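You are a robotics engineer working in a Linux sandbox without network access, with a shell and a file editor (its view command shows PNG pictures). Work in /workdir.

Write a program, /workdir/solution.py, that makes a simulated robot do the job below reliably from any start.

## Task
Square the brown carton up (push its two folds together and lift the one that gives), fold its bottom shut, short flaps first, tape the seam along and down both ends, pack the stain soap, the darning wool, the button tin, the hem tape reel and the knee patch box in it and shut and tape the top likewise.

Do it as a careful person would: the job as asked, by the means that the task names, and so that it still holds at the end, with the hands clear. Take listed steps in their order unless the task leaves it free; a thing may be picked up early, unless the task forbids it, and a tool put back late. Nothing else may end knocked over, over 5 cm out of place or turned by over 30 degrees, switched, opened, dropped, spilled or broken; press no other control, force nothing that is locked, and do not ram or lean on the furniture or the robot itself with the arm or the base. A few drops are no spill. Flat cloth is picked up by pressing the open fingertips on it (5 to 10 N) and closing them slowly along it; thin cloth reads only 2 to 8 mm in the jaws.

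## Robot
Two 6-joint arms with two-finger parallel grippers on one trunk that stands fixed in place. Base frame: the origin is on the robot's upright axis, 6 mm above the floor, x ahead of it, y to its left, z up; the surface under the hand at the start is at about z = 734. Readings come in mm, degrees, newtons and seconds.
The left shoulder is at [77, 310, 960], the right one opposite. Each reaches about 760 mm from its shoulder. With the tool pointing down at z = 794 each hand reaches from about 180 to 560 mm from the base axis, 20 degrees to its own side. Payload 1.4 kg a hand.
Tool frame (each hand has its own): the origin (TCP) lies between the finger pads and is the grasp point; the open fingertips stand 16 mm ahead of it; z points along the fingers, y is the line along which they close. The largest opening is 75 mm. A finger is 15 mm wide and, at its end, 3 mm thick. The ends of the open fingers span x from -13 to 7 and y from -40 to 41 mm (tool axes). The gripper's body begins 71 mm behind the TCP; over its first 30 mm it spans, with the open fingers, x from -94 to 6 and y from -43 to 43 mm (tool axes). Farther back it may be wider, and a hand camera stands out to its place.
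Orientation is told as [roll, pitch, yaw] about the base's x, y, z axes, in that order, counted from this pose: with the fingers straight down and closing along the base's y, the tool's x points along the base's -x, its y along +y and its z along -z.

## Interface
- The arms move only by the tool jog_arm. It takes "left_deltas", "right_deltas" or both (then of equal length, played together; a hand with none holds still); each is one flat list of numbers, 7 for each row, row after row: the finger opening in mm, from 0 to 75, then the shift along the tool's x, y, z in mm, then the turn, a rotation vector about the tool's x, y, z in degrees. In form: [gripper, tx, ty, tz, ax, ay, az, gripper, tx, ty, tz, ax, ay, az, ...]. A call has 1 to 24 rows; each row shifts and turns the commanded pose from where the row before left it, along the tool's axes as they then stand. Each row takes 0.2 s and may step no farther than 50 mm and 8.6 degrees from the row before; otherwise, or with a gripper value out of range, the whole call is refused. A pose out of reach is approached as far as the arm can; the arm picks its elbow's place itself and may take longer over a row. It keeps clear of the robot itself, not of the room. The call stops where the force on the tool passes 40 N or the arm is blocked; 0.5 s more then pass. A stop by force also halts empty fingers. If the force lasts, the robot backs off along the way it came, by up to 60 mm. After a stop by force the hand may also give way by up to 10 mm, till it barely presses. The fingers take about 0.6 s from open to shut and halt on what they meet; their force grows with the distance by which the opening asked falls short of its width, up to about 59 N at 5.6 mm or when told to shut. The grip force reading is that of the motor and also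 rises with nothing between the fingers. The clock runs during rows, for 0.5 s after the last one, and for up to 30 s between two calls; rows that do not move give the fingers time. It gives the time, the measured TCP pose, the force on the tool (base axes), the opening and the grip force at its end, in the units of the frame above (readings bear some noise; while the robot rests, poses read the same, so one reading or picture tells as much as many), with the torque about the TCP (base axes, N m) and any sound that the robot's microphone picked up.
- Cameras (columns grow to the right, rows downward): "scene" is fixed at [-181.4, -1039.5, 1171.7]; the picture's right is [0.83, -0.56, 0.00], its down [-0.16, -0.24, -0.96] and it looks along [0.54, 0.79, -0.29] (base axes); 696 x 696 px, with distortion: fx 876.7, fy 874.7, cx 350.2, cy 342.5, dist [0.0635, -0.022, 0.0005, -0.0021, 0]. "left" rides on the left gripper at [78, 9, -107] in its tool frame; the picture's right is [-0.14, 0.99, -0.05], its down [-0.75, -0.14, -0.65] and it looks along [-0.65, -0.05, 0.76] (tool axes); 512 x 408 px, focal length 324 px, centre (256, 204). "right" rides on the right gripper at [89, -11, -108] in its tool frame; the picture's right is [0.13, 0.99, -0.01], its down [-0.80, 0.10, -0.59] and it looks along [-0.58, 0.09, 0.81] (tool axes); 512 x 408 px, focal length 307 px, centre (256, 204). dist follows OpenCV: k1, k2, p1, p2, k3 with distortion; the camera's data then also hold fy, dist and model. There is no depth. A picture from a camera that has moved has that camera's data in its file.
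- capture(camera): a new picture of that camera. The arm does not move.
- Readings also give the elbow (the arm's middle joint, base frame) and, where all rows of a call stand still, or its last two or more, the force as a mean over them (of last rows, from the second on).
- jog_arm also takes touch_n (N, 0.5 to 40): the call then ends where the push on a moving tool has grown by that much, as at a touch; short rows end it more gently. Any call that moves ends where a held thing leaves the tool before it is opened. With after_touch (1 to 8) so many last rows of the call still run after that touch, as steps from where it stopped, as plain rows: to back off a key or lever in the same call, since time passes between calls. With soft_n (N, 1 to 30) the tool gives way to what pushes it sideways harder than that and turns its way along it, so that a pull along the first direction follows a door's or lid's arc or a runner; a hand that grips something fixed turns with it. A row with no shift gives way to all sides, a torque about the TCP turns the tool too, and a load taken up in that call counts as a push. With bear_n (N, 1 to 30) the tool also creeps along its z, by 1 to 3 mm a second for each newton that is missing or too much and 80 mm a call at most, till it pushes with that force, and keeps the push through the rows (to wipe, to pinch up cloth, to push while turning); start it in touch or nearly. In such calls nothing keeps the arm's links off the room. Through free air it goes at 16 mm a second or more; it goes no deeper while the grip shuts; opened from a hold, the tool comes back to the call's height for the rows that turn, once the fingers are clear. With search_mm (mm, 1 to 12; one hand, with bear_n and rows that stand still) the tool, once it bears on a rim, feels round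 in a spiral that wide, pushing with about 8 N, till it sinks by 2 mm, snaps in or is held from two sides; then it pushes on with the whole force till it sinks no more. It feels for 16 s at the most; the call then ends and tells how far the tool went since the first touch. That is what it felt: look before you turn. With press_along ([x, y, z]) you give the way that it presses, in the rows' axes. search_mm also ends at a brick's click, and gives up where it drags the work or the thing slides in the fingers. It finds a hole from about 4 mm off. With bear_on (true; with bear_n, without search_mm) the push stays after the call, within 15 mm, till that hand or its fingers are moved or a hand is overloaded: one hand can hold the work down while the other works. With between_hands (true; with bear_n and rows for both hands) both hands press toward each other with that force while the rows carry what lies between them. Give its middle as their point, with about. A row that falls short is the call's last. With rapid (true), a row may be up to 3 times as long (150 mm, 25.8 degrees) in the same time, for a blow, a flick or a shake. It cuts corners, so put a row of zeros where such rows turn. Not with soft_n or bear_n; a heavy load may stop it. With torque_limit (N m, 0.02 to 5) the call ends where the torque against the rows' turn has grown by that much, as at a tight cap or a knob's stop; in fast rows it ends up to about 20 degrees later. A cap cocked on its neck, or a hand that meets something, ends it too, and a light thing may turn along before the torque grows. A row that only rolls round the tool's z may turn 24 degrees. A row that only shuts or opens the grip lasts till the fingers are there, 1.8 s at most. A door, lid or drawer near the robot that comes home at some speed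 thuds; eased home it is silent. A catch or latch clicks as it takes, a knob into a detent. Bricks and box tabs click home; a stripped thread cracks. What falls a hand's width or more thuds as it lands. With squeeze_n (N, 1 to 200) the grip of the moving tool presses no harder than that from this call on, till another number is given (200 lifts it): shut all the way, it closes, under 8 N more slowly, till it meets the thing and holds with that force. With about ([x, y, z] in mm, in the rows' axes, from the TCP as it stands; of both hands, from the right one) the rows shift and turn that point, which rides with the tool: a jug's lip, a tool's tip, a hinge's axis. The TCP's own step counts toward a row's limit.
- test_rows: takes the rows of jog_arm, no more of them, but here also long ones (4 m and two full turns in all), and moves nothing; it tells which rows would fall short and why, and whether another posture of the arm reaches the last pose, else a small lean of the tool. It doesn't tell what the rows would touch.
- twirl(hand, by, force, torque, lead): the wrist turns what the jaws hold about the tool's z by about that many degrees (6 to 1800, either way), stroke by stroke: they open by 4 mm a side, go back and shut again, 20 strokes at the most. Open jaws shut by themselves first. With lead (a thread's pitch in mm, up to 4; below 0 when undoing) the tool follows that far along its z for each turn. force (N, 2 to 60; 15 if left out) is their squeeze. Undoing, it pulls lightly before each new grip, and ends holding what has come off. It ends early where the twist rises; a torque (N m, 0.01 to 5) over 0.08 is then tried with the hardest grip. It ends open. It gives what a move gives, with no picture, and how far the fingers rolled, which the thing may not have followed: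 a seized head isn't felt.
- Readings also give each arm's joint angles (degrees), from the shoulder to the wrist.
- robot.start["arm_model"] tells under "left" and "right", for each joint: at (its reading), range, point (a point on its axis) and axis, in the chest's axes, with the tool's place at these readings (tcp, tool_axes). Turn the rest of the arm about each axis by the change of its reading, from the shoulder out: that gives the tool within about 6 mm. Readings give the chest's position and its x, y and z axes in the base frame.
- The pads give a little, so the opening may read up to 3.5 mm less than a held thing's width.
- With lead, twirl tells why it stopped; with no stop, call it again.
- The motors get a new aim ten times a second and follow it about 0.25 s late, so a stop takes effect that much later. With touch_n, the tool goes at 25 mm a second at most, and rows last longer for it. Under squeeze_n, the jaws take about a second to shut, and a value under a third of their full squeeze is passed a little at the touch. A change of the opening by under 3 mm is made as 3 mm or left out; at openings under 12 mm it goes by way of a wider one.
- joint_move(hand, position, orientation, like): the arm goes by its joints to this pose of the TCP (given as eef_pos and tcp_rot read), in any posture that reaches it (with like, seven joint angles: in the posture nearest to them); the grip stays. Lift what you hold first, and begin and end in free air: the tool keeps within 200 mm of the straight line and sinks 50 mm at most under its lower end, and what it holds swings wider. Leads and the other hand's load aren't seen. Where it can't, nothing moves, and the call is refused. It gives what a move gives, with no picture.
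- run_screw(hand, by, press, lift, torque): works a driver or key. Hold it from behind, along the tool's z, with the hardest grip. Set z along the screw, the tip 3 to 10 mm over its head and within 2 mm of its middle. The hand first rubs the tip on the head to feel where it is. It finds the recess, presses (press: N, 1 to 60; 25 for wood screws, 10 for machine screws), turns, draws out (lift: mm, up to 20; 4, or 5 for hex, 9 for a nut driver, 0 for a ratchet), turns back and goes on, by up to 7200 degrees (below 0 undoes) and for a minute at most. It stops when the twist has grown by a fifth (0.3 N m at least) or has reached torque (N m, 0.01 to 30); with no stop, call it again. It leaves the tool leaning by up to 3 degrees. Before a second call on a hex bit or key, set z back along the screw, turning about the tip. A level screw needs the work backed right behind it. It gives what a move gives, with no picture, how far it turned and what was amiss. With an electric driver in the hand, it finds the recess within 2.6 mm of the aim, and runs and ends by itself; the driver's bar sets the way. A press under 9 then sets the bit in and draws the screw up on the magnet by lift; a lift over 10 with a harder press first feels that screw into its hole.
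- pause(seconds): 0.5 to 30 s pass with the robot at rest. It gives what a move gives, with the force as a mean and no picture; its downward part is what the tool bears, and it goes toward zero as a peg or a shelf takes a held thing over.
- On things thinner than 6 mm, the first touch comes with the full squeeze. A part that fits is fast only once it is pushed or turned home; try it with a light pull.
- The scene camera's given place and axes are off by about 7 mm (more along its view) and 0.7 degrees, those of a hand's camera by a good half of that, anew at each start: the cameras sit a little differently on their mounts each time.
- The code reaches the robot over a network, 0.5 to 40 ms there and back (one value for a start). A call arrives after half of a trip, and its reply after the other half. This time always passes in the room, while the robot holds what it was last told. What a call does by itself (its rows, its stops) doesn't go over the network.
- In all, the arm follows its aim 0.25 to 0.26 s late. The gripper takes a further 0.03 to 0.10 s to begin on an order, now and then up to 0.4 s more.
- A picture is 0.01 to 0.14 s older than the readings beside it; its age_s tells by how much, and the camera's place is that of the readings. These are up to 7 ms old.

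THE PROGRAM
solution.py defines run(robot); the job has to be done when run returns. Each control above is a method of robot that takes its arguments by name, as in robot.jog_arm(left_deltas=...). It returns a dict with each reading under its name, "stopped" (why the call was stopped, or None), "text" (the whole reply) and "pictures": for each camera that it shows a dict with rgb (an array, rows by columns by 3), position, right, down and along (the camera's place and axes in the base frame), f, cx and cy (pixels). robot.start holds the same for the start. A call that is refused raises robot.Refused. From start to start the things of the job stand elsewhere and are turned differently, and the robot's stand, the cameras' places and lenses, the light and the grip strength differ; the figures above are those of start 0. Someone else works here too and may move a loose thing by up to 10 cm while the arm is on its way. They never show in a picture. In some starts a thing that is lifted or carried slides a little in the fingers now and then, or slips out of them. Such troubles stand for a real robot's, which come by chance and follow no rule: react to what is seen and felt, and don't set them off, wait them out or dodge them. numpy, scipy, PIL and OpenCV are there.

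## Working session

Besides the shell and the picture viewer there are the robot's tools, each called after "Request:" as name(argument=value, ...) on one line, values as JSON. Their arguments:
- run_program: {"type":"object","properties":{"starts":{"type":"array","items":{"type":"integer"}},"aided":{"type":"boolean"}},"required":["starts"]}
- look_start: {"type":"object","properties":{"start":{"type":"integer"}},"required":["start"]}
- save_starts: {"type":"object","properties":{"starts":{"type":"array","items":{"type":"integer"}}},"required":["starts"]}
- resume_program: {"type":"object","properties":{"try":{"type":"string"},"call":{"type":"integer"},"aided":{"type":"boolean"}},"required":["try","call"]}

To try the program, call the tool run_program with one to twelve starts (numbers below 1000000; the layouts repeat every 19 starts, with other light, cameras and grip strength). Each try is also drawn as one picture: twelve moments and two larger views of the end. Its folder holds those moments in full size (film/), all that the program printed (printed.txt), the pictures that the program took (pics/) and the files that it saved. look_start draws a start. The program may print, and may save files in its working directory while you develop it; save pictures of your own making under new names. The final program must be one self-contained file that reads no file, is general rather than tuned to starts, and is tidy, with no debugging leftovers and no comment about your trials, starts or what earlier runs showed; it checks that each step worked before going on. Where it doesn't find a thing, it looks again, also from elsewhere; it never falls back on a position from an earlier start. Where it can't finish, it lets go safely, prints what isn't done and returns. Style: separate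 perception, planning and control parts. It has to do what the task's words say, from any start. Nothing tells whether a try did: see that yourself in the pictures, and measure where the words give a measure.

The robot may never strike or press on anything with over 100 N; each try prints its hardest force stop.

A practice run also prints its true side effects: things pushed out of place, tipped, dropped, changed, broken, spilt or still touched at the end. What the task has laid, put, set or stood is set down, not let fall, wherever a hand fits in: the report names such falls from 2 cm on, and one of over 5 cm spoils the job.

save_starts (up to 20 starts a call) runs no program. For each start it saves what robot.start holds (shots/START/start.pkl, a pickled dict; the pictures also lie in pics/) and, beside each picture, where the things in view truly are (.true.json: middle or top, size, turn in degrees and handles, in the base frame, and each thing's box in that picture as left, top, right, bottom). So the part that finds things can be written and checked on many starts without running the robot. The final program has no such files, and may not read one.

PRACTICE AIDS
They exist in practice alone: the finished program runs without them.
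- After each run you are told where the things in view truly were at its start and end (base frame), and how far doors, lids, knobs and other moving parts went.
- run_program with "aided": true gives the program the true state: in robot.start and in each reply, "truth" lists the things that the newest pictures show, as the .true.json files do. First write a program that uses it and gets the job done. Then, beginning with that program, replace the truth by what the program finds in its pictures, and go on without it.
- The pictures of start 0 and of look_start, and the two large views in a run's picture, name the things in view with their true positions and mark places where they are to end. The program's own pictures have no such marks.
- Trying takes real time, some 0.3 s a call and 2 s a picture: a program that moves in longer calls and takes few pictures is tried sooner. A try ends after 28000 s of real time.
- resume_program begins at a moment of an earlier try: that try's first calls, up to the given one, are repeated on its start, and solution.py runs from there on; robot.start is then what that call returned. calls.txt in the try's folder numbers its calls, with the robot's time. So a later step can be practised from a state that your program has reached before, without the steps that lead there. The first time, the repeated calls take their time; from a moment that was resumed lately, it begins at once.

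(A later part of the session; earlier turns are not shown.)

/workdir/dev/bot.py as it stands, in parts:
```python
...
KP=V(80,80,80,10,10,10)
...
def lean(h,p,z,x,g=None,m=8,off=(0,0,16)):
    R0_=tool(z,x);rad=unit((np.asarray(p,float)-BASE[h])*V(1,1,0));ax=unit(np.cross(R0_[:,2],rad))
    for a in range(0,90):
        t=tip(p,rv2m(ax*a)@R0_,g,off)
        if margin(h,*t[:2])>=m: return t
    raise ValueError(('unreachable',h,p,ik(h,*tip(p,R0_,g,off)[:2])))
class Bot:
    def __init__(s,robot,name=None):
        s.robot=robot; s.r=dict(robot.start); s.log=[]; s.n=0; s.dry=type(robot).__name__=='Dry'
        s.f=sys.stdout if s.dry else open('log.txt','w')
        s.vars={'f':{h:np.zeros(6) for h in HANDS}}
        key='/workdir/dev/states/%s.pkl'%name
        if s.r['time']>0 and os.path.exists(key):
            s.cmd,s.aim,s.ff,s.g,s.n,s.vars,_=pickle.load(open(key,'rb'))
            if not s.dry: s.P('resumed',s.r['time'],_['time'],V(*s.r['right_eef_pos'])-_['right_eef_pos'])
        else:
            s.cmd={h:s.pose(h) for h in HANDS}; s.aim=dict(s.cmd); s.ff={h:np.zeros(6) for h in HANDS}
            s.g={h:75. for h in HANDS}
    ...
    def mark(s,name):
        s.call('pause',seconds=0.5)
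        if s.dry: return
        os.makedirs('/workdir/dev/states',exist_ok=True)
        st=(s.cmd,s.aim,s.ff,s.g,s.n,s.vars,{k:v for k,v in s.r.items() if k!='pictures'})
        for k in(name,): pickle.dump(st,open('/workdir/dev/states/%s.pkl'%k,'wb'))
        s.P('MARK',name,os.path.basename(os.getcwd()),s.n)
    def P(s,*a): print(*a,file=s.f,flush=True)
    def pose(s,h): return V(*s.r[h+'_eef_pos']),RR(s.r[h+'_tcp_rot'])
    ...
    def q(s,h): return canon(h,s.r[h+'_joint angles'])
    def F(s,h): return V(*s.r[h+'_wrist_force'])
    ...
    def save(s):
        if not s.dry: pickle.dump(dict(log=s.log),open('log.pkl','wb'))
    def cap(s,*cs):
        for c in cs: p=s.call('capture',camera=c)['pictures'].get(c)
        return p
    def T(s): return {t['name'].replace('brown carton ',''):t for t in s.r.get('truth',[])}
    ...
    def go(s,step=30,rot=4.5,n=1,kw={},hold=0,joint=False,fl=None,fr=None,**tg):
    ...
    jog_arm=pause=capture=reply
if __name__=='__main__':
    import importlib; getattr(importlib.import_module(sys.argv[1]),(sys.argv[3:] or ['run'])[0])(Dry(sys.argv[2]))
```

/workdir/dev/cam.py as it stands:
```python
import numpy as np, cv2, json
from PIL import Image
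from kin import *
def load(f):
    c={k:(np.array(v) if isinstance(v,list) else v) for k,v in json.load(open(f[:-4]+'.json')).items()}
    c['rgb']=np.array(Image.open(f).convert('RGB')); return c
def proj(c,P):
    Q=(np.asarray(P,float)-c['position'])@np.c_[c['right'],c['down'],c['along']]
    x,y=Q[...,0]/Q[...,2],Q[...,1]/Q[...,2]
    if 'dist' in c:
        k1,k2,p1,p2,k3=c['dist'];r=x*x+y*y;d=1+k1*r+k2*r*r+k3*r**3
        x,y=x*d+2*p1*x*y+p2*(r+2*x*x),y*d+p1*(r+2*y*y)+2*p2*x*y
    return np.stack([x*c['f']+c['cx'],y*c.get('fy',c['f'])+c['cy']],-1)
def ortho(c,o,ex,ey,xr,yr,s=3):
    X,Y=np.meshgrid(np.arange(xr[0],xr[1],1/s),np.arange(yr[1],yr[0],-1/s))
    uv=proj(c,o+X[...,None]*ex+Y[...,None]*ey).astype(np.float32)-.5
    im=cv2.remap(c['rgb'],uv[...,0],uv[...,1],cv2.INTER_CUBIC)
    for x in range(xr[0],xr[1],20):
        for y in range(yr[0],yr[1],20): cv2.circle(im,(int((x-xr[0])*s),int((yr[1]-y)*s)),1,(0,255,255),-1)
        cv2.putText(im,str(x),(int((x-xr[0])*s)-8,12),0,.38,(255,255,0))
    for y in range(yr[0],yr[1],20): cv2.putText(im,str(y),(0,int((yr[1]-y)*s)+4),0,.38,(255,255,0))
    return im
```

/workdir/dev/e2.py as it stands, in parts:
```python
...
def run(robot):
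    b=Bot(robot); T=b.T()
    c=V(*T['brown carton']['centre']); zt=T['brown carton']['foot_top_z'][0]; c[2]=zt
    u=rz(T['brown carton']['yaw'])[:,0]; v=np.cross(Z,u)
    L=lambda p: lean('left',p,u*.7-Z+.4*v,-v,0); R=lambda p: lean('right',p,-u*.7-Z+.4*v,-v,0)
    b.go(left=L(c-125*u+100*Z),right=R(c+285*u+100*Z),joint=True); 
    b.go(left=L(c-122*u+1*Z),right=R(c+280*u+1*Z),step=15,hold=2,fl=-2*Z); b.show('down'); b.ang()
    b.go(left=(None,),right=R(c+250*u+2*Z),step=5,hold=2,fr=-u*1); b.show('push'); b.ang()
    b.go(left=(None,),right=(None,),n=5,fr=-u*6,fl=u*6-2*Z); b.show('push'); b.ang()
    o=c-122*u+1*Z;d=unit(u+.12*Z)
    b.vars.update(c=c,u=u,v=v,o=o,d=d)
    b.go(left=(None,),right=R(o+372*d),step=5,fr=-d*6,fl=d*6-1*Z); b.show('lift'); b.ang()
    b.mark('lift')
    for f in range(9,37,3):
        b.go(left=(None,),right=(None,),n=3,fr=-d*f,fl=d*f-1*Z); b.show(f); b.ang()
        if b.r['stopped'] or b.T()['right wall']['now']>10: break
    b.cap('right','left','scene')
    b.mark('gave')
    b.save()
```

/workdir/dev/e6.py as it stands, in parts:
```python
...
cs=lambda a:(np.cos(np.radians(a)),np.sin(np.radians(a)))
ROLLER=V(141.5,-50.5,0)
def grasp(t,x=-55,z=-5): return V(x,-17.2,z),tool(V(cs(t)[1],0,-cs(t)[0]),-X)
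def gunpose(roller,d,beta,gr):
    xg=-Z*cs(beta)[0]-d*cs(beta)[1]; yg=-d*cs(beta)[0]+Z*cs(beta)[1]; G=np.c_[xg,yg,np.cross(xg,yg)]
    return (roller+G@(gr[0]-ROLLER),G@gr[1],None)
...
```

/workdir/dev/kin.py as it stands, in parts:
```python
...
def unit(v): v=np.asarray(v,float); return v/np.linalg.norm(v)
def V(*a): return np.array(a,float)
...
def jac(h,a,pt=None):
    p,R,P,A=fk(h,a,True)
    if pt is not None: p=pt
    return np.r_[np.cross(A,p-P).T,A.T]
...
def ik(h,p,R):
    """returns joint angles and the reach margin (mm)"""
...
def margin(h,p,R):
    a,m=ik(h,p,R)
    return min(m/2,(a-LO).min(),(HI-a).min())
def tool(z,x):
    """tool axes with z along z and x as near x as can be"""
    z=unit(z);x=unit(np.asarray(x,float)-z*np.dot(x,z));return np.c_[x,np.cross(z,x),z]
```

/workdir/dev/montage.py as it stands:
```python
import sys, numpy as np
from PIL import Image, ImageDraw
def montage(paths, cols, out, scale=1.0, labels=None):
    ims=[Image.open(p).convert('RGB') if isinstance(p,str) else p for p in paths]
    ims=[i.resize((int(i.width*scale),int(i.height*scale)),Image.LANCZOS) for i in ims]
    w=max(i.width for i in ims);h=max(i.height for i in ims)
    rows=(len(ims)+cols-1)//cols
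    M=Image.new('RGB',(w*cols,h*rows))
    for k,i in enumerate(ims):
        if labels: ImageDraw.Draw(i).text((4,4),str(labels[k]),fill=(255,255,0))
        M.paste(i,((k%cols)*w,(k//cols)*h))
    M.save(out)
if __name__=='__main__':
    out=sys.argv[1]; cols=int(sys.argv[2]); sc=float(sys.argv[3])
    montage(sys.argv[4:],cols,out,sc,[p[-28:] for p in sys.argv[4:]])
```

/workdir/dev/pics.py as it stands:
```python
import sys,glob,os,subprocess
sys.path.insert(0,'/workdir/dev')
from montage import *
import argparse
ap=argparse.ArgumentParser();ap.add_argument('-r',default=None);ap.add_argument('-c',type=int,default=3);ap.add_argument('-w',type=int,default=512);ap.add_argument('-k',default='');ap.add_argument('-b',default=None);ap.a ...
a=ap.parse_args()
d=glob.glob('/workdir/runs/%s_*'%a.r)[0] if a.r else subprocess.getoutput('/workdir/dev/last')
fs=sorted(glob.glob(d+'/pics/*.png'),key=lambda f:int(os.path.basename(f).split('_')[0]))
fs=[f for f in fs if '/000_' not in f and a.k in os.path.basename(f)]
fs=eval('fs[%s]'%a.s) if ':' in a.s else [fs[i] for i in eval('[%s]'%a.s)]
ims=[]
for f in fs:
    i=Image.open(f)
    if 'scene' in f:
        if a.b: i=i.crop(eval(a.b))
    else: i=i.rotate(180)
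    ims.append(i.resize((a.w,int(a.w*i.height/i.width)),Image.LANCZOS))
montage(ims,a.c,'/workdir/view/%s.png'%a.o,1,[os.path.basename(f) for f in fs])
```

View /workdir/view/a.png

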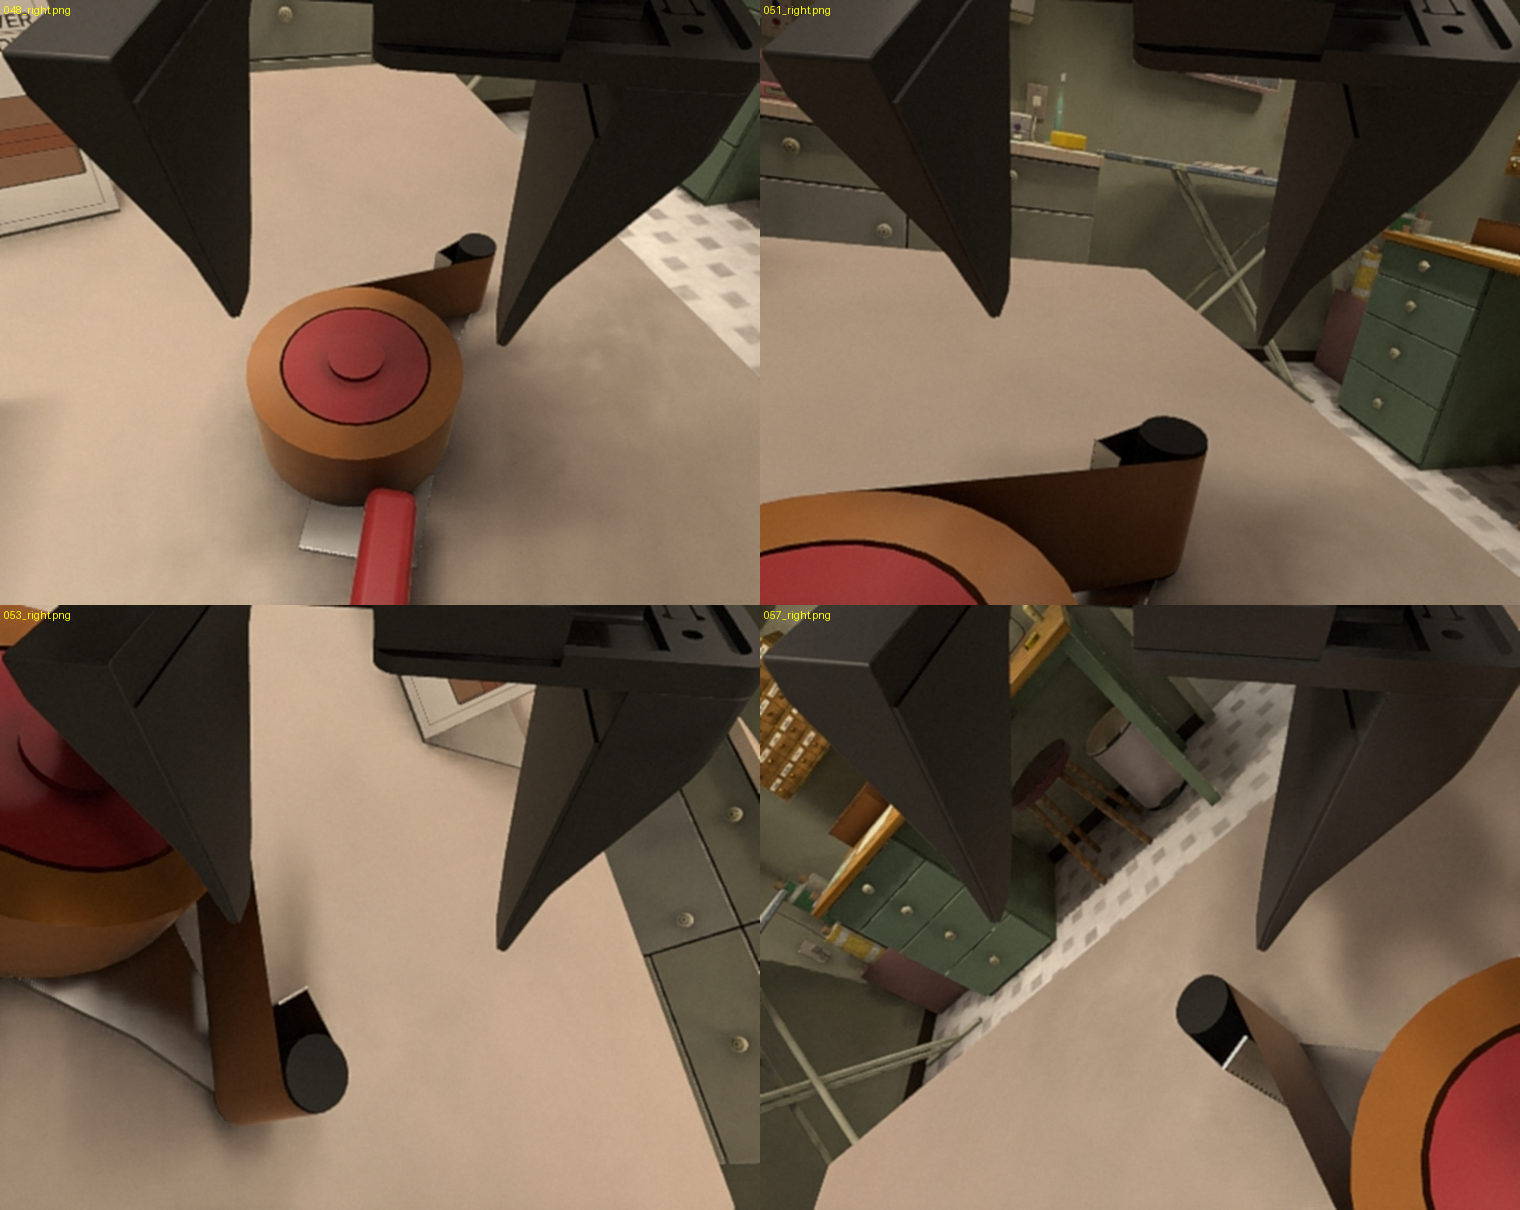

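```bash
cd /workdir && cat >> dev/e6.py <<'EOF'
def roll2(robot):
    b=Bot(robot,'gunover');gr=grasp(45);d=-X;o=V(570,-270,0);be=35
    rt=gr[1].T@(ROLLER-gr[0])
    b.vars['loadright']=(gr[1].T@(V(15,-5,-3)-gr[0]),5.0); b.vars['ptright']=rt
    def gun(tag):
        p,R=b.pose('right');pa,Ra=b.aim['right'];q=b.q('right');J=jac('right',q,p+R@rt);J[:3]/=1000
        b.P(b.n,tag,'roller',p+R@rt,'d',p+R@rt-pa-Ra@rt,'q',q,'dq',q-ik('right',pa,Ra)[0],'F',b.F('right'))
    b.go(right=gunpose(o+800*Z,d,be,gr),step=8,hold=3); gun('over')
    b.go(right=gunpose(o+775*Z,d,be,gr),step=4,hold=3); gun('touch')
    b.go(right=(None,),n=4,fr=-12*Z,hold=6); gun('press')
    for x in range(20,90,20):
        b.go(right=gunpose(o+x*d+775*Z,d,be,gr),step=4,hold=1); gun(x)
    b.cap('scene','left')
    b.mark('rolled')
    b.go(right=(None,),n=4,fr=0*Z)
    for z in(790,820):
        b.go(right=gunpose(o+(x+(z-775)*.5)*d+z*Z,d,be,gr),step=8,hold=1); gun((be,z)); b.cap('scene','left')
    b.save()
EOF
python3 dev/bot.py e6 gunover roll2 && dev/use e6 roll2
```

```text
14 over roller [ 570. -270.  800.] d [-0.  0.  0.] q [-16.9  24.6   7.3  40.6  52.6  67. ] dq [0. 0. 0. 0. 0. 0.] F [-6.7  3.2 -6.9]
15 touch roller [ 570. -270.  775.] d [-0.  0.  0.] q [-16.9  26.5  10.5  35.4  52.6  67. ] dq [0. 0. 0. 0. 0. 0.] F [-6.7  3.2 -6.9]
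16 press roller [ 570. -270.  775.] d [-0.  0.  0.] q [-16.9  26.5  10.5  35.4  52.6  67. ] dq [0. 0. 0. 0. 0. 0.] F [-6.7  3.2 -6.9]
17 20 roller [ 550. -270.  775.] d [-0.  0.  0.] q [-17.8  23.   15.7  34.9  52.9  65.6] dq [0. 0. 0. 0. 0. 0.] F [-6.7  3.2 -6.9]
18 40 roller [ 530. -270.  775.] d [-0.  0.  0.] q [-18.7  19.5  20.5  34.9  53.1  64. ] dq [0. 0. 0. 0. 0. 0.] F [-6.7  3.2 -6.9]
19 60 roller [ 510. -270.  775.] d [-0.  0.  0.] q [-19.8  16.1  25.   35.2  53.4  62.2] dq [0. 0. 0. 0. 0. 0.] F [-6.7  3.2 -6.9]
20 80 roller [ 490. -270.  775.] d [-0.  0.  0.] q [-21.1  12.8  29.2  35.9  53.7  60.2] dq [0. 0. 0. 0. 0. 0.] F [-6.7  3.2 -6.9]
25 (35, 790) roller [ 482.5 -270.   790. ] d [-0.  0.  0.] q [-21.6  10.   28.7  39.8  53.8  59.3] dq [0. 0. 0. 0. 0. 0.] F [-6.7  3.2 -6.9]
28 (35, 820) roller [ 467.5 -270.   820. ] d [-0.  0.  0.] q [-22.7   5.   27.1  48.   54.   57.6] dq [0. 0. 0. 0. 0. 0.] F [-6.7  3.2 -6.9]
```

Request:
resume_program(try="011_start7", call=13, aided=true)

```text
start 7: the program ran to its end; ended at 42 s after 17 calls; force stops 0; side effects: parcel left bottom is still touched; parcel gun is still touched; picture: runs/013_start7/film.png
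truly, at the start (base frame, mm): brown carton middle [497.0, -123.0, 749.0], turned -88.0 degrees; stain soap middle [374.0, 167.0, 768.0], turned 13.0 degrees; brown carton inside top [452.0, -125.0, 826.0], turned -88.0 degrees; darning wool middle [472.0, 114.0, 774.0], turned 96.0 degrees; button tin middle [396.0, 86.0, 767.0], turned 166.0 degrees; hem tape reel middle [459.0, 180.0, 768.0], turned -138.0 degrees; knee patch box middle [573.0, 154.0, 765.0], turned 73.0 degrees; brown carton left bottom flap middle [411.0, -91.0, 756.0], turned to 0.0 degrees (shut 90.0, open 0.0); brown carton front bottom flap middle [408.0, -126.0, 749.0], turned to 0.0 degrees (shut 90.0, open 0.0); brown carton left wall middle [495.0, -88.0, 756.0], turned to 2.0 degrees (shut 90.0, open 0.0); brown carton back bottom flap middle [413.0, -276.0, 759.0], turned to 0.0 degrees (shut 90.0, open 0.0); brown carton right bottom flap middle [418.0, -311.0, 752.0], turned to -0.0 degrees (shut 90.0, open 0.0); brown carton back wall middle [502.0, -273.0, 759.0], turned to 178.0 degrees (shut 90.0, open 0.0); brown carton left top flap middle [580.0, -85.0, 756.0], turned to 0.0 degrees (shut 90.0, open 0.0); brown carton front top flap middle [585.0, -120.0, 749.0], turned to 0.0 degrees (shut 90.0, open 0.0); brown carton right wall middle [503.0, -308.0, 752.0], turned to 2.0 degrees (shut 90.0, open 0.0)
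truly, at the end (base frame, mm): brown carton middle [504.0, -137.0, 749.0], turned -88.0 degrees; stain soap middle [374.0, 167.0, 768.0], turned 13.0 degrees; brown carton inside top [460.0, -138.0, 826.0], turned -88.0 degrees; darning wool middle [472.0, 114.0, 774.0], turned 96.0 degrees; button tin middle [396.0, 86.0, 767.0], turned 166.0 degrees; hem tape reel middle [459.0, 180.0, 768.0], turned -138.0 degrees; brown carton left bottom flap middle [418.0, -105.0, 756.0], turned to 0.3 degrees (shut 90.0, open 0.0); brown carton left wall middle [503.0, -102.0, 756.0], turned to 2.0 degrees (shut 90.0, open 0.0); brown carton front bottom flap middle [416.0, -140.0, 749.0], turned to 0.0 degrees (shut 90.0, open 0.0); red tape gun middle [427.0, -264.0, 961.0], turned 1.0 degrees; brown carton left top flap middle [588.0, -99.0, 756.0], turned to 0.0 degrees (shut 90.0, open 0.0); brown carton back bottom flap middle [421.0, -290.0, 759.0], turned to 0.0 degrees (shut 90.0, open 0.0); brown carton back wall middle [510.0, -287.0, 759.0], turned to 178.0 degrees (shut 90.0, open 0.0); brown carton right bottom flap middle [426.0, -325.0, 752.0], turned to -0.0 degrees (shut 90.0, open 0.0); brown carton right wall middle [511.0, -322.0, 752.0], turned to 2.0 degrees (shut 90.0, open 0.0); brown carton back top flap middle [598.0, -284.0, 758.0], turned to 0.5 degrees (shut 90.0, open 0.0)
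truly, parts that move: brown carton left bottom flap turns from 90 (shut) to 0 (open) degrees: 0 at the start, 0 to 0.3 on the way, 0.3 at the end; brown carton front bottom flap turns from 90 (shut) to 0 (open) degrees: 0 at the start, 0 to 0 on the way, 0 at the end; brown carton left wall turns from 90 (shut) to 0 (open) degrees: 2 at the start, 2 to 2 on the way, 2 at the end; brown carton back bottom flap turns from 90 (shut) to 0 (open) degrees: 0 at the start, 0 to 0 on the way, 0 at the end; brown carton right bottom flap turns from 90 (shut) to 0 (open) degrees: -0 at the start, -0 to -0 on the way, -0 at the end; brown carton back wall turns from 90 (shut) to 0 (open) degrees: 178 at the start, 178 to 178 on the way, 178 at the end; brown carton left top flap turns from 90 (shut) to 0 (open) degrees: 0 at the start, 0 to 0 on the way, 0 at the end; brown carton front top flap turns from 90 (shut) to 0 (open) degrees: 0 at the start, 0 to 0 on the way, 0 at the end
```

```bash
cd /workdir && cat $(dev/last)/log.txt && python3 dev/pics.py -b 200,260,500,510 -c 3 -w 500
```

```text
resumed 21.6 21.6 [-0.2 -0.1  0. ]
14 over roller [ 569.  -271.1  803.5] d [-1.  -1.1  3.5] q [-17.   24.2   7.2  41.   52.6  67.5] dq [-0.1 -0.4 -0.1  0.4  0.   0.5] F [ 0.1 -1.7 -1. ]
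15 touch roller [ 569.6 -271.8  778.2] d [-0.4 -1.8  3.2] q [-17.   26.1  10.4  35.7  52.6  67.5] dq [-0.1 -0.4 -0.1  0.3  0.   0.5] F [ 0.3 -1.7 -2. ]
16 press roller [ 561.3 -270.7  766.4] d [-8.7 -0.7 -8.6] q [-17.1  26.9  11.   35.9  52.2  67.8] dq [-0.2  0.4  0.5  0.5 -0.4  0.8] F [-3.  -0.4  8.3]
17 20 roller [ 548.7 -270.7  767.3] d [-1.3 -0.7 -7.7] q [-17.5  23.7  16.1  34.1  52.2  65.8] dq [ 0.3  0.7  0.4 -0.8 -0.7  0.2] F [ 4.6 -1.4  5.1]
18 40 roller [ 528.8 -272.1  767.2] d [-1.2 -2.1 -7.8] q [-18.5  19.9  21.3  33.5  52.2  64.5] dq [ 0.2  0.4  0.8 -1.4 -0.9  0.5] F [ 4.6 -0.7  4.9]
19 60 roller [ 510.3 -273.4  767.1] d [ 0.3 -3.4 -7.9] q [-19.5  16.5  25.7  33.5  52.2  62.7] dq [ 0.3  0.4  0.7 -1.7 -1.2  0.5] F [ 5.1 -0.6  4.8]
20 80 roller [ 487.1 -274.1  767.3] d [-2.9 -4.1 -7.7] q [-21.   12.9  30.1  34.8  52.5  60.5] dq [ 0.1  0.1  0.9 -1.1 -1.2  0.3] F [ 3.4 -0.7  4.2]
MARK rolled 013_start7 23
25 (35, 790) roller [ 480.5 -264.9  785.9] d [-2.   5.1 -4.1] q [-21.2  10.   30.   38.4  54.1  59.6] dq [ 0.4 -0.   1.3 -1.4  0.3  0.3] F [ 0.9  1.7 -7.8]
28 (35, 820) roller [ 465.5 -265.8  817.9] d [-2.   4.2 -2.1] q [-22.4   5.3  27.2  48.1  54.2  57.4] dq [ 0.3  0.3  0.1  0.1  0.2 -0.2] F [ 0.9 -0.4 -6.2]
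```

View /workdir/view/a.png

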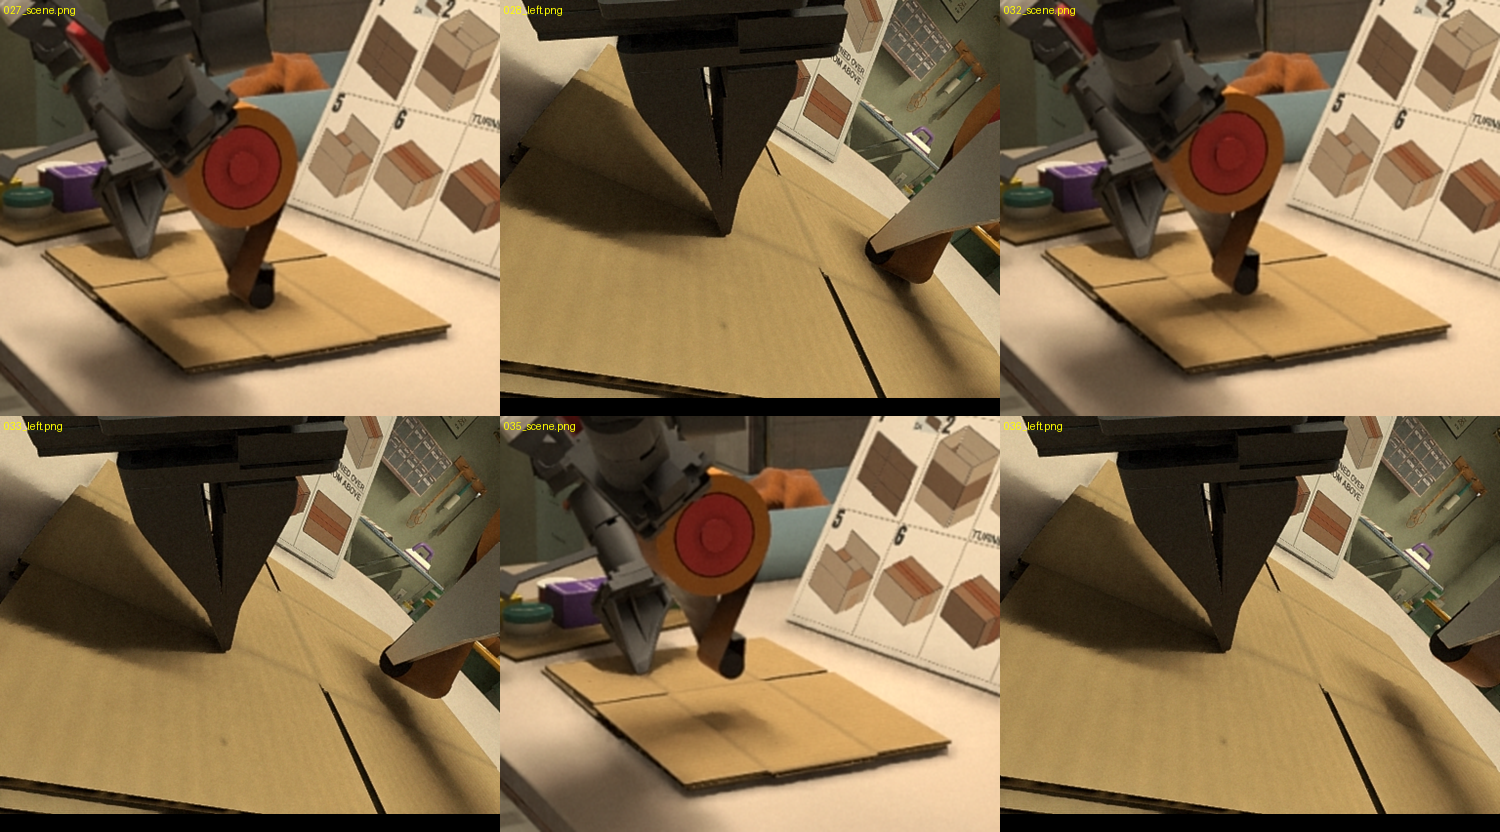

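```bash
cd /workdir && cat >> dev/e6.py <<'EOF'
def roll3(robot):
    b=Bot(robot,'gunover');gr=grasp(45);d=-X;o=V(520,-102,0);be=25
    rt=gr[1].T@(ROLLER-gr[0])
    b.vars['loadright']=(gr[1].T@(V(15,-5,-3)-gr[0]),5.0); b.vars['ptright']=rt
    def gun(tag):
        p,R=b.pose('right');pa,Ra=b.aim['right'];q=b.q('right')
        b.P(b.n,tag,'roller',p+R@rt,'d',p+R@rt-pa-Ra@rt,'F',b.F('right'))
    b.go(left=(b.aim['left'][0]+80*Z,),fl=0*Z,step=10)
    b.go(left=lean('left',V(400,60,860),V(.4,-.8,-1),-X,75),joint=True)
    b.go(right=gunpose(o+800*Z,d,be,gr),step=15,hold=3); gun('over')
    b.go(right=gunpose(o+768*Z,d,be,gr),step=4,hold=3); gun('touch')
    b.go(right=(None,),n=4,fr=-10*Z,hold=6); gun('press')
    for x in range(30,100,30):
        b.go(right=gunpose(o+x*d+768*Z,d,be,gr),step=4,hold=1); gun(x)
    b.cap('scene','left')
    b.go(right=(None,),n=4,fr=0*Z)
    b.go(right=gunpose(o+(x+20)*d+810*Z,d,be,gr),step=8,hold=1); gun((be)); b.cap('left')
    b.save()
EOF
python3 dev/bot.py e6 gunover roll3 >/dev/null && dev/use e6 roll3
```

```text
(no output)
```

Request:
resume_program(try="011_start7", call=13, aided=true)

```text
start 7: the program ran to its end; ended at 45 s after 13 calls; force stops 0; side effects: parcel gun is still touched; picture: runs/014_start7/film.png
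truly, at the start (base frame, mm): brown carton middle [497.0, -123.0, 749.0], turned -88.0 degrees; stain soap middle [374.0, 167.0, 768.0], turned 13.0 degrees; brown carton inside top [452.0, -125.0, 826.0], turned -88.0 degrees; darning wool middle [472.0, 114.0, 774.0], turned 96.0 degrees; button tin middle [396.0, 86.0, 767.0], turned 166.0 degrees; hem tape reel middle [459.0, 180.0, 768.0], turned -138.0 degrees; knee patch box middle [573.0, 154.0, 765.0], turned 73.0 degrees; brown carton left bottom flap middle [411.0, -91.0, 756.0], turned to 0.0 degrees (shut 90.0, open 0.0); brown carton front bottom flap middle [408.0, -126.0, 749.0], turned to 0.0 degrees (shut 90.0, open 0.0); brown carton left wall middle [495.0, -88.0, 756.0], turned to 2.0 degrees (shut 90.0, open 0.0); brown carton back bottom flap middle [413.0, -276.0, 759.0], turned to 0.0 degrees (shut 90.0, open 0.0); brown carton right bottom flap middle [418.0, -311.0, 752.0], turned to -0.0 degrees (shut 90.0, open 0.0); brown carton back wall middle [502.0, -273.0, 759.0], turned to 178.0 degrees (shut 90.0, open 0.0); brown carton left top flap middle [580.0, -85.0, 756.0], turned to 0.0 degrees (shut 90.0, open 0.0); brown carton front top flap middle [585.0, -120.0, 749.0], turned to 0.0 degrees (shut 90.0, open 0.0); brown carton right wall middle [503.0, -308.0, 752.0], turned to 2.0 degrees (shut 90.0, open 0.0)
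truly, at the end (base frame, mm): brown carton middle [502.0, -133.0, 749.0], turned -88.0 degrees; stain soap middle [374.0, 167.0, 768.0], turned 13.0 degrees; brown carton inside top [458.0, -134.0, 826.0], turned -88.0 degrees; darning wool middle [472.0, 114.0, 774.0], turned 96.0 degrees; button tin middle [396.0, 86.0, 767.0], turned 166.0 degrees; hem tape reel middle [459.0, 180.0, 768.0], turned -138.0 degrees; knee patch box middle [573.0, 154.0, 765.0], turned 73.0 degrees; red tape gun middle [395.0, -101.0, 955.0], turned 0.0 degrees; goods board middle [474.0, 135.0, 751.0], turned -74.0 degrees; brown carton left bottom flap middle [416.0, -101.0, 756.0], turned to 0.3 degrees (shut 90.0, open 0.0); brown carton left wall middle [501.0, -98.0, 756.0], turned to 2.0 degrees (shut 90.0, open 0.0); brown carton front bottom flap middle [413.0, -136.0, 749.0], turned to 0.0 degrees (shut 90.0, open 0.0); brown carton left top flap middle [586.0, -95.0, 756.0], turned to 0.0 degrees (shut 90.0, open 0.0); brown carton front top flap middle [591.0, -130.0, 749.0], turned to 0.0 degrees (shut 90.0, open 0.0); brown carton back bottom flap middle [418.0, -286.0, 759.0], turned to 0.0 degrees (shut 90.0, open 0.0); brown carton right bottom flap middle [424.0, -321.0, 752.0], turned to -0.0 degrees (shut 90.0, open 0.0)
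truly, parts that move: brown carton left bottom flap turns from 90 (shut) to 0 (open) degrees: 0 at the start, 0 to 0.4 on the way, 0.3 at the end; brown carton front bottom flap turns from 90 (shut) to 0 (open) degrees: 0 at the start, 0 to 0 on the way, 0 at the end; brown carton left wall turns from 90 (shut) to 0 (open) degrees: 2 at the start, 2 to 2 on the way, 2 at the end; brown carton back bottom flap turns from 90 (shut) to 0 (open) degrees: 0 at the start, 0 to 0 on the way, 0 at the end; brown carton right bottom flap turns from 90 (shut) to 0 (open) degrees: -0 at the start, -0 to -0 on the way, -0 at the end; brown carton back wall turns from 90 (shut) to 0 (open) degrees: 178 at the start, 178 to 178 on the way, 178 at the end; brown carton left top flap turns from 90 (shut) to 0 (open) degrees: 0 at the start, 0 to 0 on the way, 0 at the end; brown carton front top flap turns from 90 (shut) to 0 (open) degrees: 0 at the start, 0 to 0 on the way, 0 at the end
```

```bash
cd /workdir && cat $(dev/last)/log.txt && python3 dev/pics.py -b 150,260,450,510 -c 3 -w 450
```

```text
resumed 21.6 21.6 [-0.2 -0.1  0. ]
16 over roller [520.9 -96.8 803.8] d [0.9 5.2 3.8] F [ 1.3 -0.3 -1.6]
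17 touch roller [521.5 -96.7 775. ] d [1.5 5.3 7. ] F [ 0.4 -0.8 -1.6]
18 press roller [ 519.2 -100.7  768.3] d [-0.8  1.3  0.3] F [ 0.7 -0.1  8.1]
19 30 roller [ 497.7 -104.9  769.1] d [ 7.7 -2.9  1.1] F [5.5 0.3 4.2]
20 60 roller [ 470.2 -106.7  768.5] d [10.2 -4.7  0.5] F [ 4.4 -1.   5.2]
21 90 roller [ 439.5 -106.6  768.8] d [ 9.5 -4.6  0.8] F [ 5.2 -1.3  3.9]
25 25 roller [ 410.1 -102.1  809.5] d [ 0.1 -0.1 -0.5] F [ 0.3 -0.6 -7. ]
```

View /workdir/view/a.png

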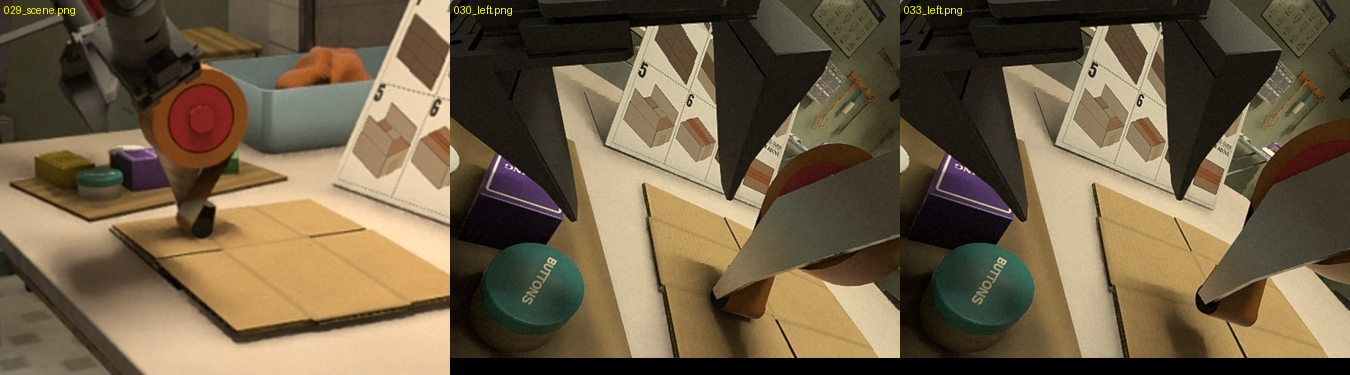

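```bash
cd /workdir
cat > dev/lay.py <<'EOF'
import json,numpy as np,cv2,sys
sys.path.insert(0,'/workdir/dev')
from cam import *
def truth(s):
    T={}
    for c in ['scene','left','right']:
        for t in json.load(open(f'/workdir/shots/{s}/pics/000_{c}.true.json'))['things']: T.setdefault(t['name'],t)
    return T
if __name__=='__main__':
  ims=[]
  for s in range(19):
    T=truth(s);z=T['brown carton']['foot_top_z'][0]
    X,Y=np.meshgrid(np.arange(950,150,-3.5),np.arange(450,-850,-3.5),indexing='ij');P=np.stack([X,Y,X*0+z],-1)
    c=load(f'/workdir/shots/{s}/pics/000_scene.png');uv=proj(c,P).astype(np.float32);im=cv2.remap(c['rgb'],uv[...,0],uv[...,1],cv2.INTER_AREA)
    px=lambda p:(int((450-p[1])/3.5),int((950-p[0])/3.5))
    for x in range(200,950,100):
        for y in range(-800,450,100): cv2.circle(im,px((x,y)),1,(0,255,255) if (x,y)!=(400,-200) else (255,0,0),-1 if (x,y)!=(400,-200) else 3)
    g=T.get('red tape gun');b=T.get('goods board');c=T['brown carton']
    print(s,z,'carton',c['centre'][:2],c['yaw'],'gun',g and (g['centre'][:2],g['yaw']),'board',b and (b['centre'][:2],b['yaw']))
    cv2.putText(im,str(s),(5,20),0,.7,(255,255,0),2);ims.append(im)
  ims.append(ims[0]*0)
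  Image.fromarray(np.vstack([np.hstack(ims[i:i+4]) for i in range(0,20,4)])).save('/workdir/view/a.png')
EOF
python3 dev/lay.py
```

```text
Traceback (most recent call last):
  File "/workdir/dev/lay.py", line 12, in <module>
    T=truth(s);z=T['brown carton']['foot_top_z'][0]
                 ~^^^^^^^^^^^^^^^^
KeyError: 'brown carton'
```

View /workdir/view/a.png

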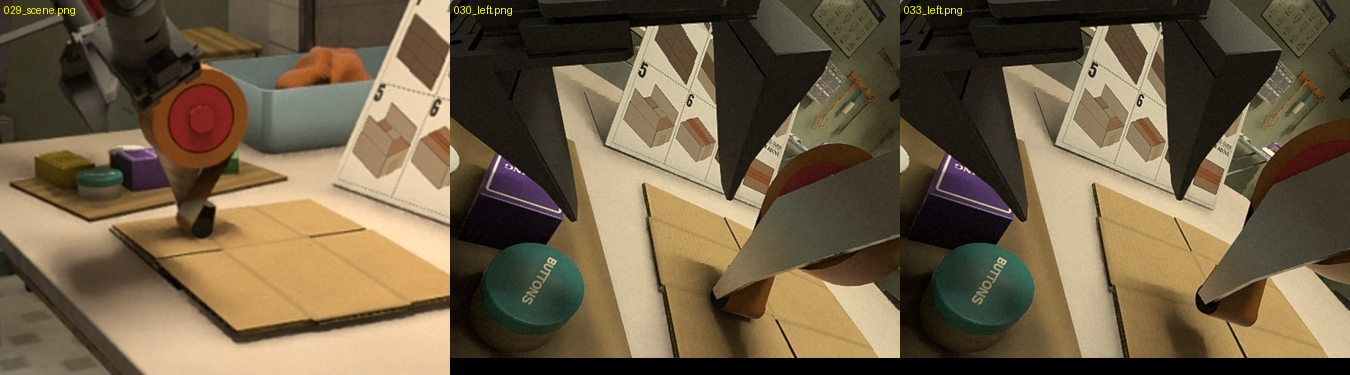

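```bash
cd /workdir && python3 - <<'EOF'
import re
s=open('dev/lay.py').read()
s=s.replace("    return T\n","""    if 'brown carton' not in T:
        w=T['brown carton left wall'];v=-unit(w['axis']);u=np.cross(v,V(0,0,1));c=V(*w['pivot'])-40*u-V(0,0,7.5)
        T['brown carton']=dict(centre=list(np.round(c).tolist()),yaw=round(np.degrees(np.arctan2(u[1],u[0]))),foot_top_z=[c[2]-1.5,c[2]+1.5])
    return T
""")
open('dev/lay.py','w').write(s)
EOF
python3 dev/lay.py
```

```text
0 735.0 carton [497.0, -139.0] -72 gun None board None
1 735.0 carton [449.0, -174.0] -117.0 gun None board ([457.0, 82.0], -94.0)
2 748.0 carton [492.0, -182.0] -103 gun None board None
3 736.0 carton [419.0, -223.0] -99.0 gun None board None
4 732.0 carton [520.0, -48.0] -99 gun None board ([451.0, 185.0], -96.0)
5 747.0 carton [468.0, -118.0] -97 gun None board None
6 732.0 carton [488.0, -57.0] -84.0 gun None board ([459.0, 196.0], -65.0)
7 748.0 carton [497.0, -123.0] -88.0 gun None board None
8 741.0 carton [526.0, -53.0] -95.0 gun None board ([450.0, 188.0], -80.0)
9 732.0 carton [488.0, -166.0] -89 gun None board None
10 743.0 carton [525.0, -122.0] -81 gun None board ([457.0, 133.0], -97.0)
11 737.0 carton [471.0, -160.0] -97 gun None board None
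12 745.0 carton [501.0, -103.0] -72.0 gun None board None
13 733.0 carton [501.0, -140.0] -72 gun None board None
14 735.0 carton [452.0, -244.0] -97.0 gun None board ([448.0, 28.0], -104.0)
15 737.0 carton [484.0, -26.0] -85 gun None board None
16 740.0 carton [509.0, -170.0] -62.0 gun None board ([496.0, 116.0], -90.0)
17 749.0 carton [460.0, -268.0] -82.0 gun None board None
18 744.0 carton [435.0, -278.0] -91 gun None board None
```

View /workdir/view/a.png

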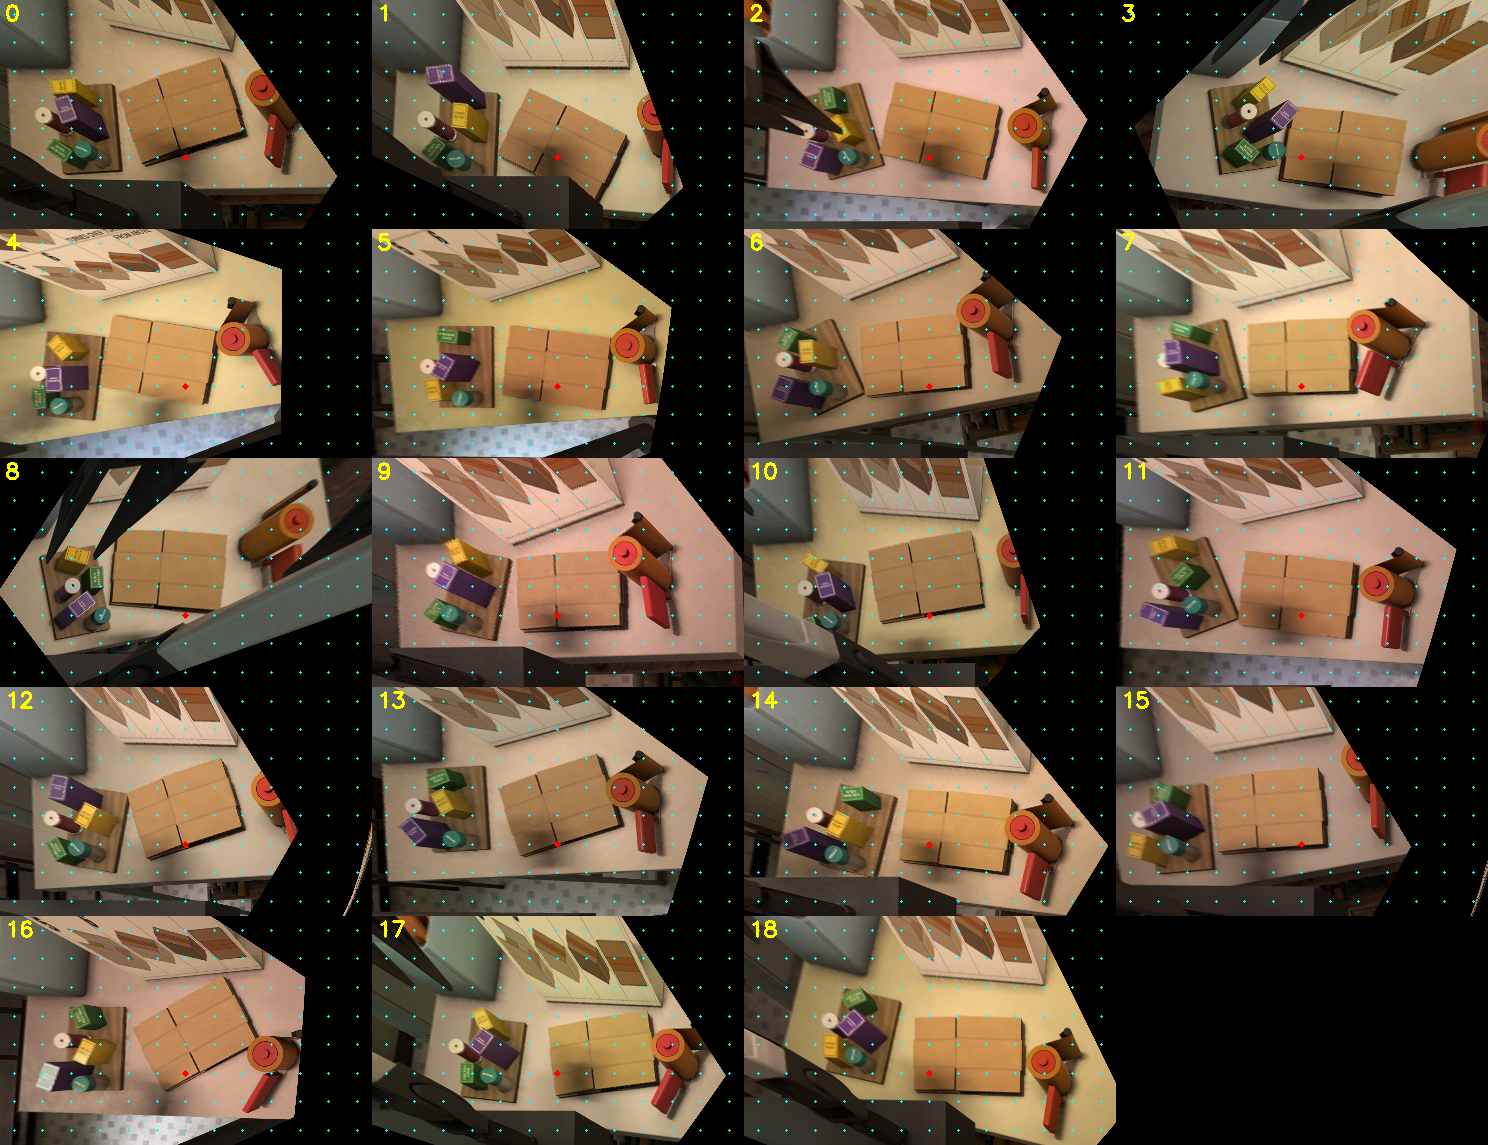

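```bash
cd /workdir && cat > dev/s1.py <<'EOF'
from e6 import *
def comp(h,pose,pt):
    q=ik(h,*pose[:2])[0];J=jac(h,q,pt)[:3]/1000;return (J/KP)@J.T*1000
def gr2(t,flip,x=-55):
    return V(x,-17.2,-5),tool(V(cs(t)[1],0,-cs(t)[0]),X if flip else -X)
for flip in(0,1):
  print('flip',flip)
  for c in(V(450,-200,0),V(520,-200,0)):
    for psi in range(0,360,30):
        d=rz(psi)@X;row=[]
        for t in(-20,0,20,35,50):
            gr=gr2(t,flip,-55 if not flip else -90);ms=[]
            for top in(927,840):
                ks=[(c-125*d+(top-45)*Z,0),(c-125*d+(top+30)*Z,0),(c+125*d+(top+15)*Z,50),(c+125*d+(top-50)*Z,50)]
                ms.append(min(margin('right',*gunpose(p,d,be,gr)[:2]) for p,be in ks))
            C=comp('right',gunpose(c+900*Z,d,20,gr),c+900*Z);n=np.cross(Z,d)
            row.append((min(ms),'t%d: %3d %3d (%.0f,%.0f,%.0f)'%(t,*ms,d@C@d,n@C@n,C[2,2])))
        if max(row)[0]>0: print(c[:2],psi,' | '.join(r[1] for r in row))
EOF
python3 dev/s1.py
```

```text
flip 0
flip 1
[ 450. -200.] 90 t-20:  17 -14 (11,4,8) | t0:  26  21 (15,6,7) | t20:  -3  15 (19,9,6) | t35: -50 -30 (21,13,5) | t50: -81 -63 (21,16,4)
[ 450. -200.] 120 t-20:   6 -19 (9,5,11) | t0:  37  14 (12,9,11) | t20:  29  30 (14,14,9) | t35:   0  25 (15,18,7) | t50: -27   5 (16,21,5)
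[ 520. -200.] 90 t-20:  16  -8 (11,5,9) | t0:  30  33 (15,7,8) | t20: -13   3 (18,10,7) | t35: -58 -40 (20,14,6) | t50: -95 -77 (19,16,5)
[ 520. -200.] 120 t-20:  11 -12 (10,5,11) | t0:  39  17 (13,9,12) | t20:   7  36 (15,14,10) | t35: -22   7 (16,18,8) | t50: -49 -19 (17,21,6)
```

```bash
cd /workdir && cat > dev/s2.py <<'EOF'
from e6 import *
def gr2(t,flip,x=-55):
    return V(x,-17.2,-5),tool(V(cs(t)[1],0,-cs(t)[0]),X if flip else -X)
def rng(p,d,gr):
    ok=[be for be in range(-60,91,5) if margin('right',*gunpose(p,d,be,gr)[:2])>3]
    return '%3d..%3d'%(ok[0],ok[-1]) if ok else '        '
for c in(V(500,-200,0),):
  for t in(45,60):
    for psi in range(0,360,20):
        d=rz(psi)@X;gr=gr2(t,0)
        print(t,'%3d'%psi,' || '.join(' | '.join(rng(p,d,gr) for p in(c-125*d+(top-45)*Z,c-125*d+(top+15)*Z,c+125*d+(top+15)*Z,c+125*d+(top-50)*Z)) for top in(927,850)))
EOF
python3 dev/s2.py
```

```text
45   0          |          | -60..-45 | -60..-35 || -60..-30 |          | -60..-35 | -60..-30
45  20 -60..-15 |          | -60..-25 | -60..-20 || -60..  5 | -60..-10 | -60..-20 | -60..-15
45  40 -15.. 15 | -15..  0 | -60..-15 | -60..-10 || -15.. 25 | -15.. 15 | -60.. -5 | -60..  0
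45  60          |          | -60..-55 | -60..-55 ||          |          | -60..-55 | -60..-55
45  80          |          |          |          ||          |          |          |         
45 100  85.. 90 |  85.. 90 |          |          ||  85.. 85 |  85.. 85 |          |         
45 120  75.. 85 |  75.. 90 |          |          ||  75.. 75 |  75.. 80 |          |         
45 140  60.. 80 |  60.. 85 |  85.. 90 |  85.. 85 ||  60.. 70 |  60.. 80 |  85.. 85 |         
45 160  15.. 80 |  20.. 85 |  75.. 75 | -20..-10 ||  10.. 70 |  15.. 80 | -20..-10 | -30..-10
45 180  25.. 85 |  30.. 90 |  20.. 80 |   5.. 90 ||  20.. 75 |  25.. 80 |   5.. 90 | -10.. 90
45 200  40.. 85 |  45.. 90 |          |          ||  30.. 85 |  35.. 85 |          |  20.. 90
45 220          |          |          |          ||  60.. 65 |          |          |         
45 240          |          |          |          ||          |          |          |         
45 260          |          |          |          ||          |          |          |         
45 280          |          |          |          ||          |          |          |         
45 300          |          |          |          ||          |          |          |         
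45 320          |          |          |          ||          |          |          |         
45 340          |          |          |          ||          |          |          |         
60   0 -60..-50 |          | -60..-35 | -60..-30 || -60..-10 | -60..-35 | -60..-25 | -60..-20
60  20 -60..-10 | -55..-25 | -60..-25 | -60..-20 || -50..  5 | -60..-10 | -60..-20 | -60..-15
60  40   0..  5 |          | -60..-20 | -60..-10 ||   0.. 20 |   0.. 10 | -60..-10 | -60.. -5
60  60          |          |          |          ||          |          |          |         
60  80          |          |          |          ||          |          |          |         
60 100          |          |          |          ||          |          |          |         
60 120  85.. 85 |  85.. 90 |          |          ||  85.. 85 |  85.. 85 |          |         
60 140  70.. 80 |  70.. 90 |          |          ||  70.. 75 |  70.. 80 |          |         
60 160  20.. 80 |  25.. 85 |          |          ||  15.. 70 |  20.. 80 | -10..-10 | -20..-10
60 180  25.. 80 |  30.. 90 |  20.. 70 |   5.. 60 ||  20.. 75 |  25.. 80 |   5.. 60 |  -5.. 90
60 200  35.. 85 |  40.. 90 |          |  25.. 65 ||  30.. 80 |  30.. 85 |  25.. 85 |  10.. 90
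60 220  45.. 85 |  55.. 85 |          |          ||  35.. 85 |  45.. 85 |          |         
60 240          |          |          |          ||          |          |          |         
60 260          |          |          |          ||          |          |          |         
60 280          |          |          |          ||          |          |          |         
60 300          |          |          |          ||          |          |          |         
60 320          |          |          |          ||          |          |          |         
60 340          |          | -60..-55 | -60..-45 ||          |          | -60..-45 | -60..-35
```

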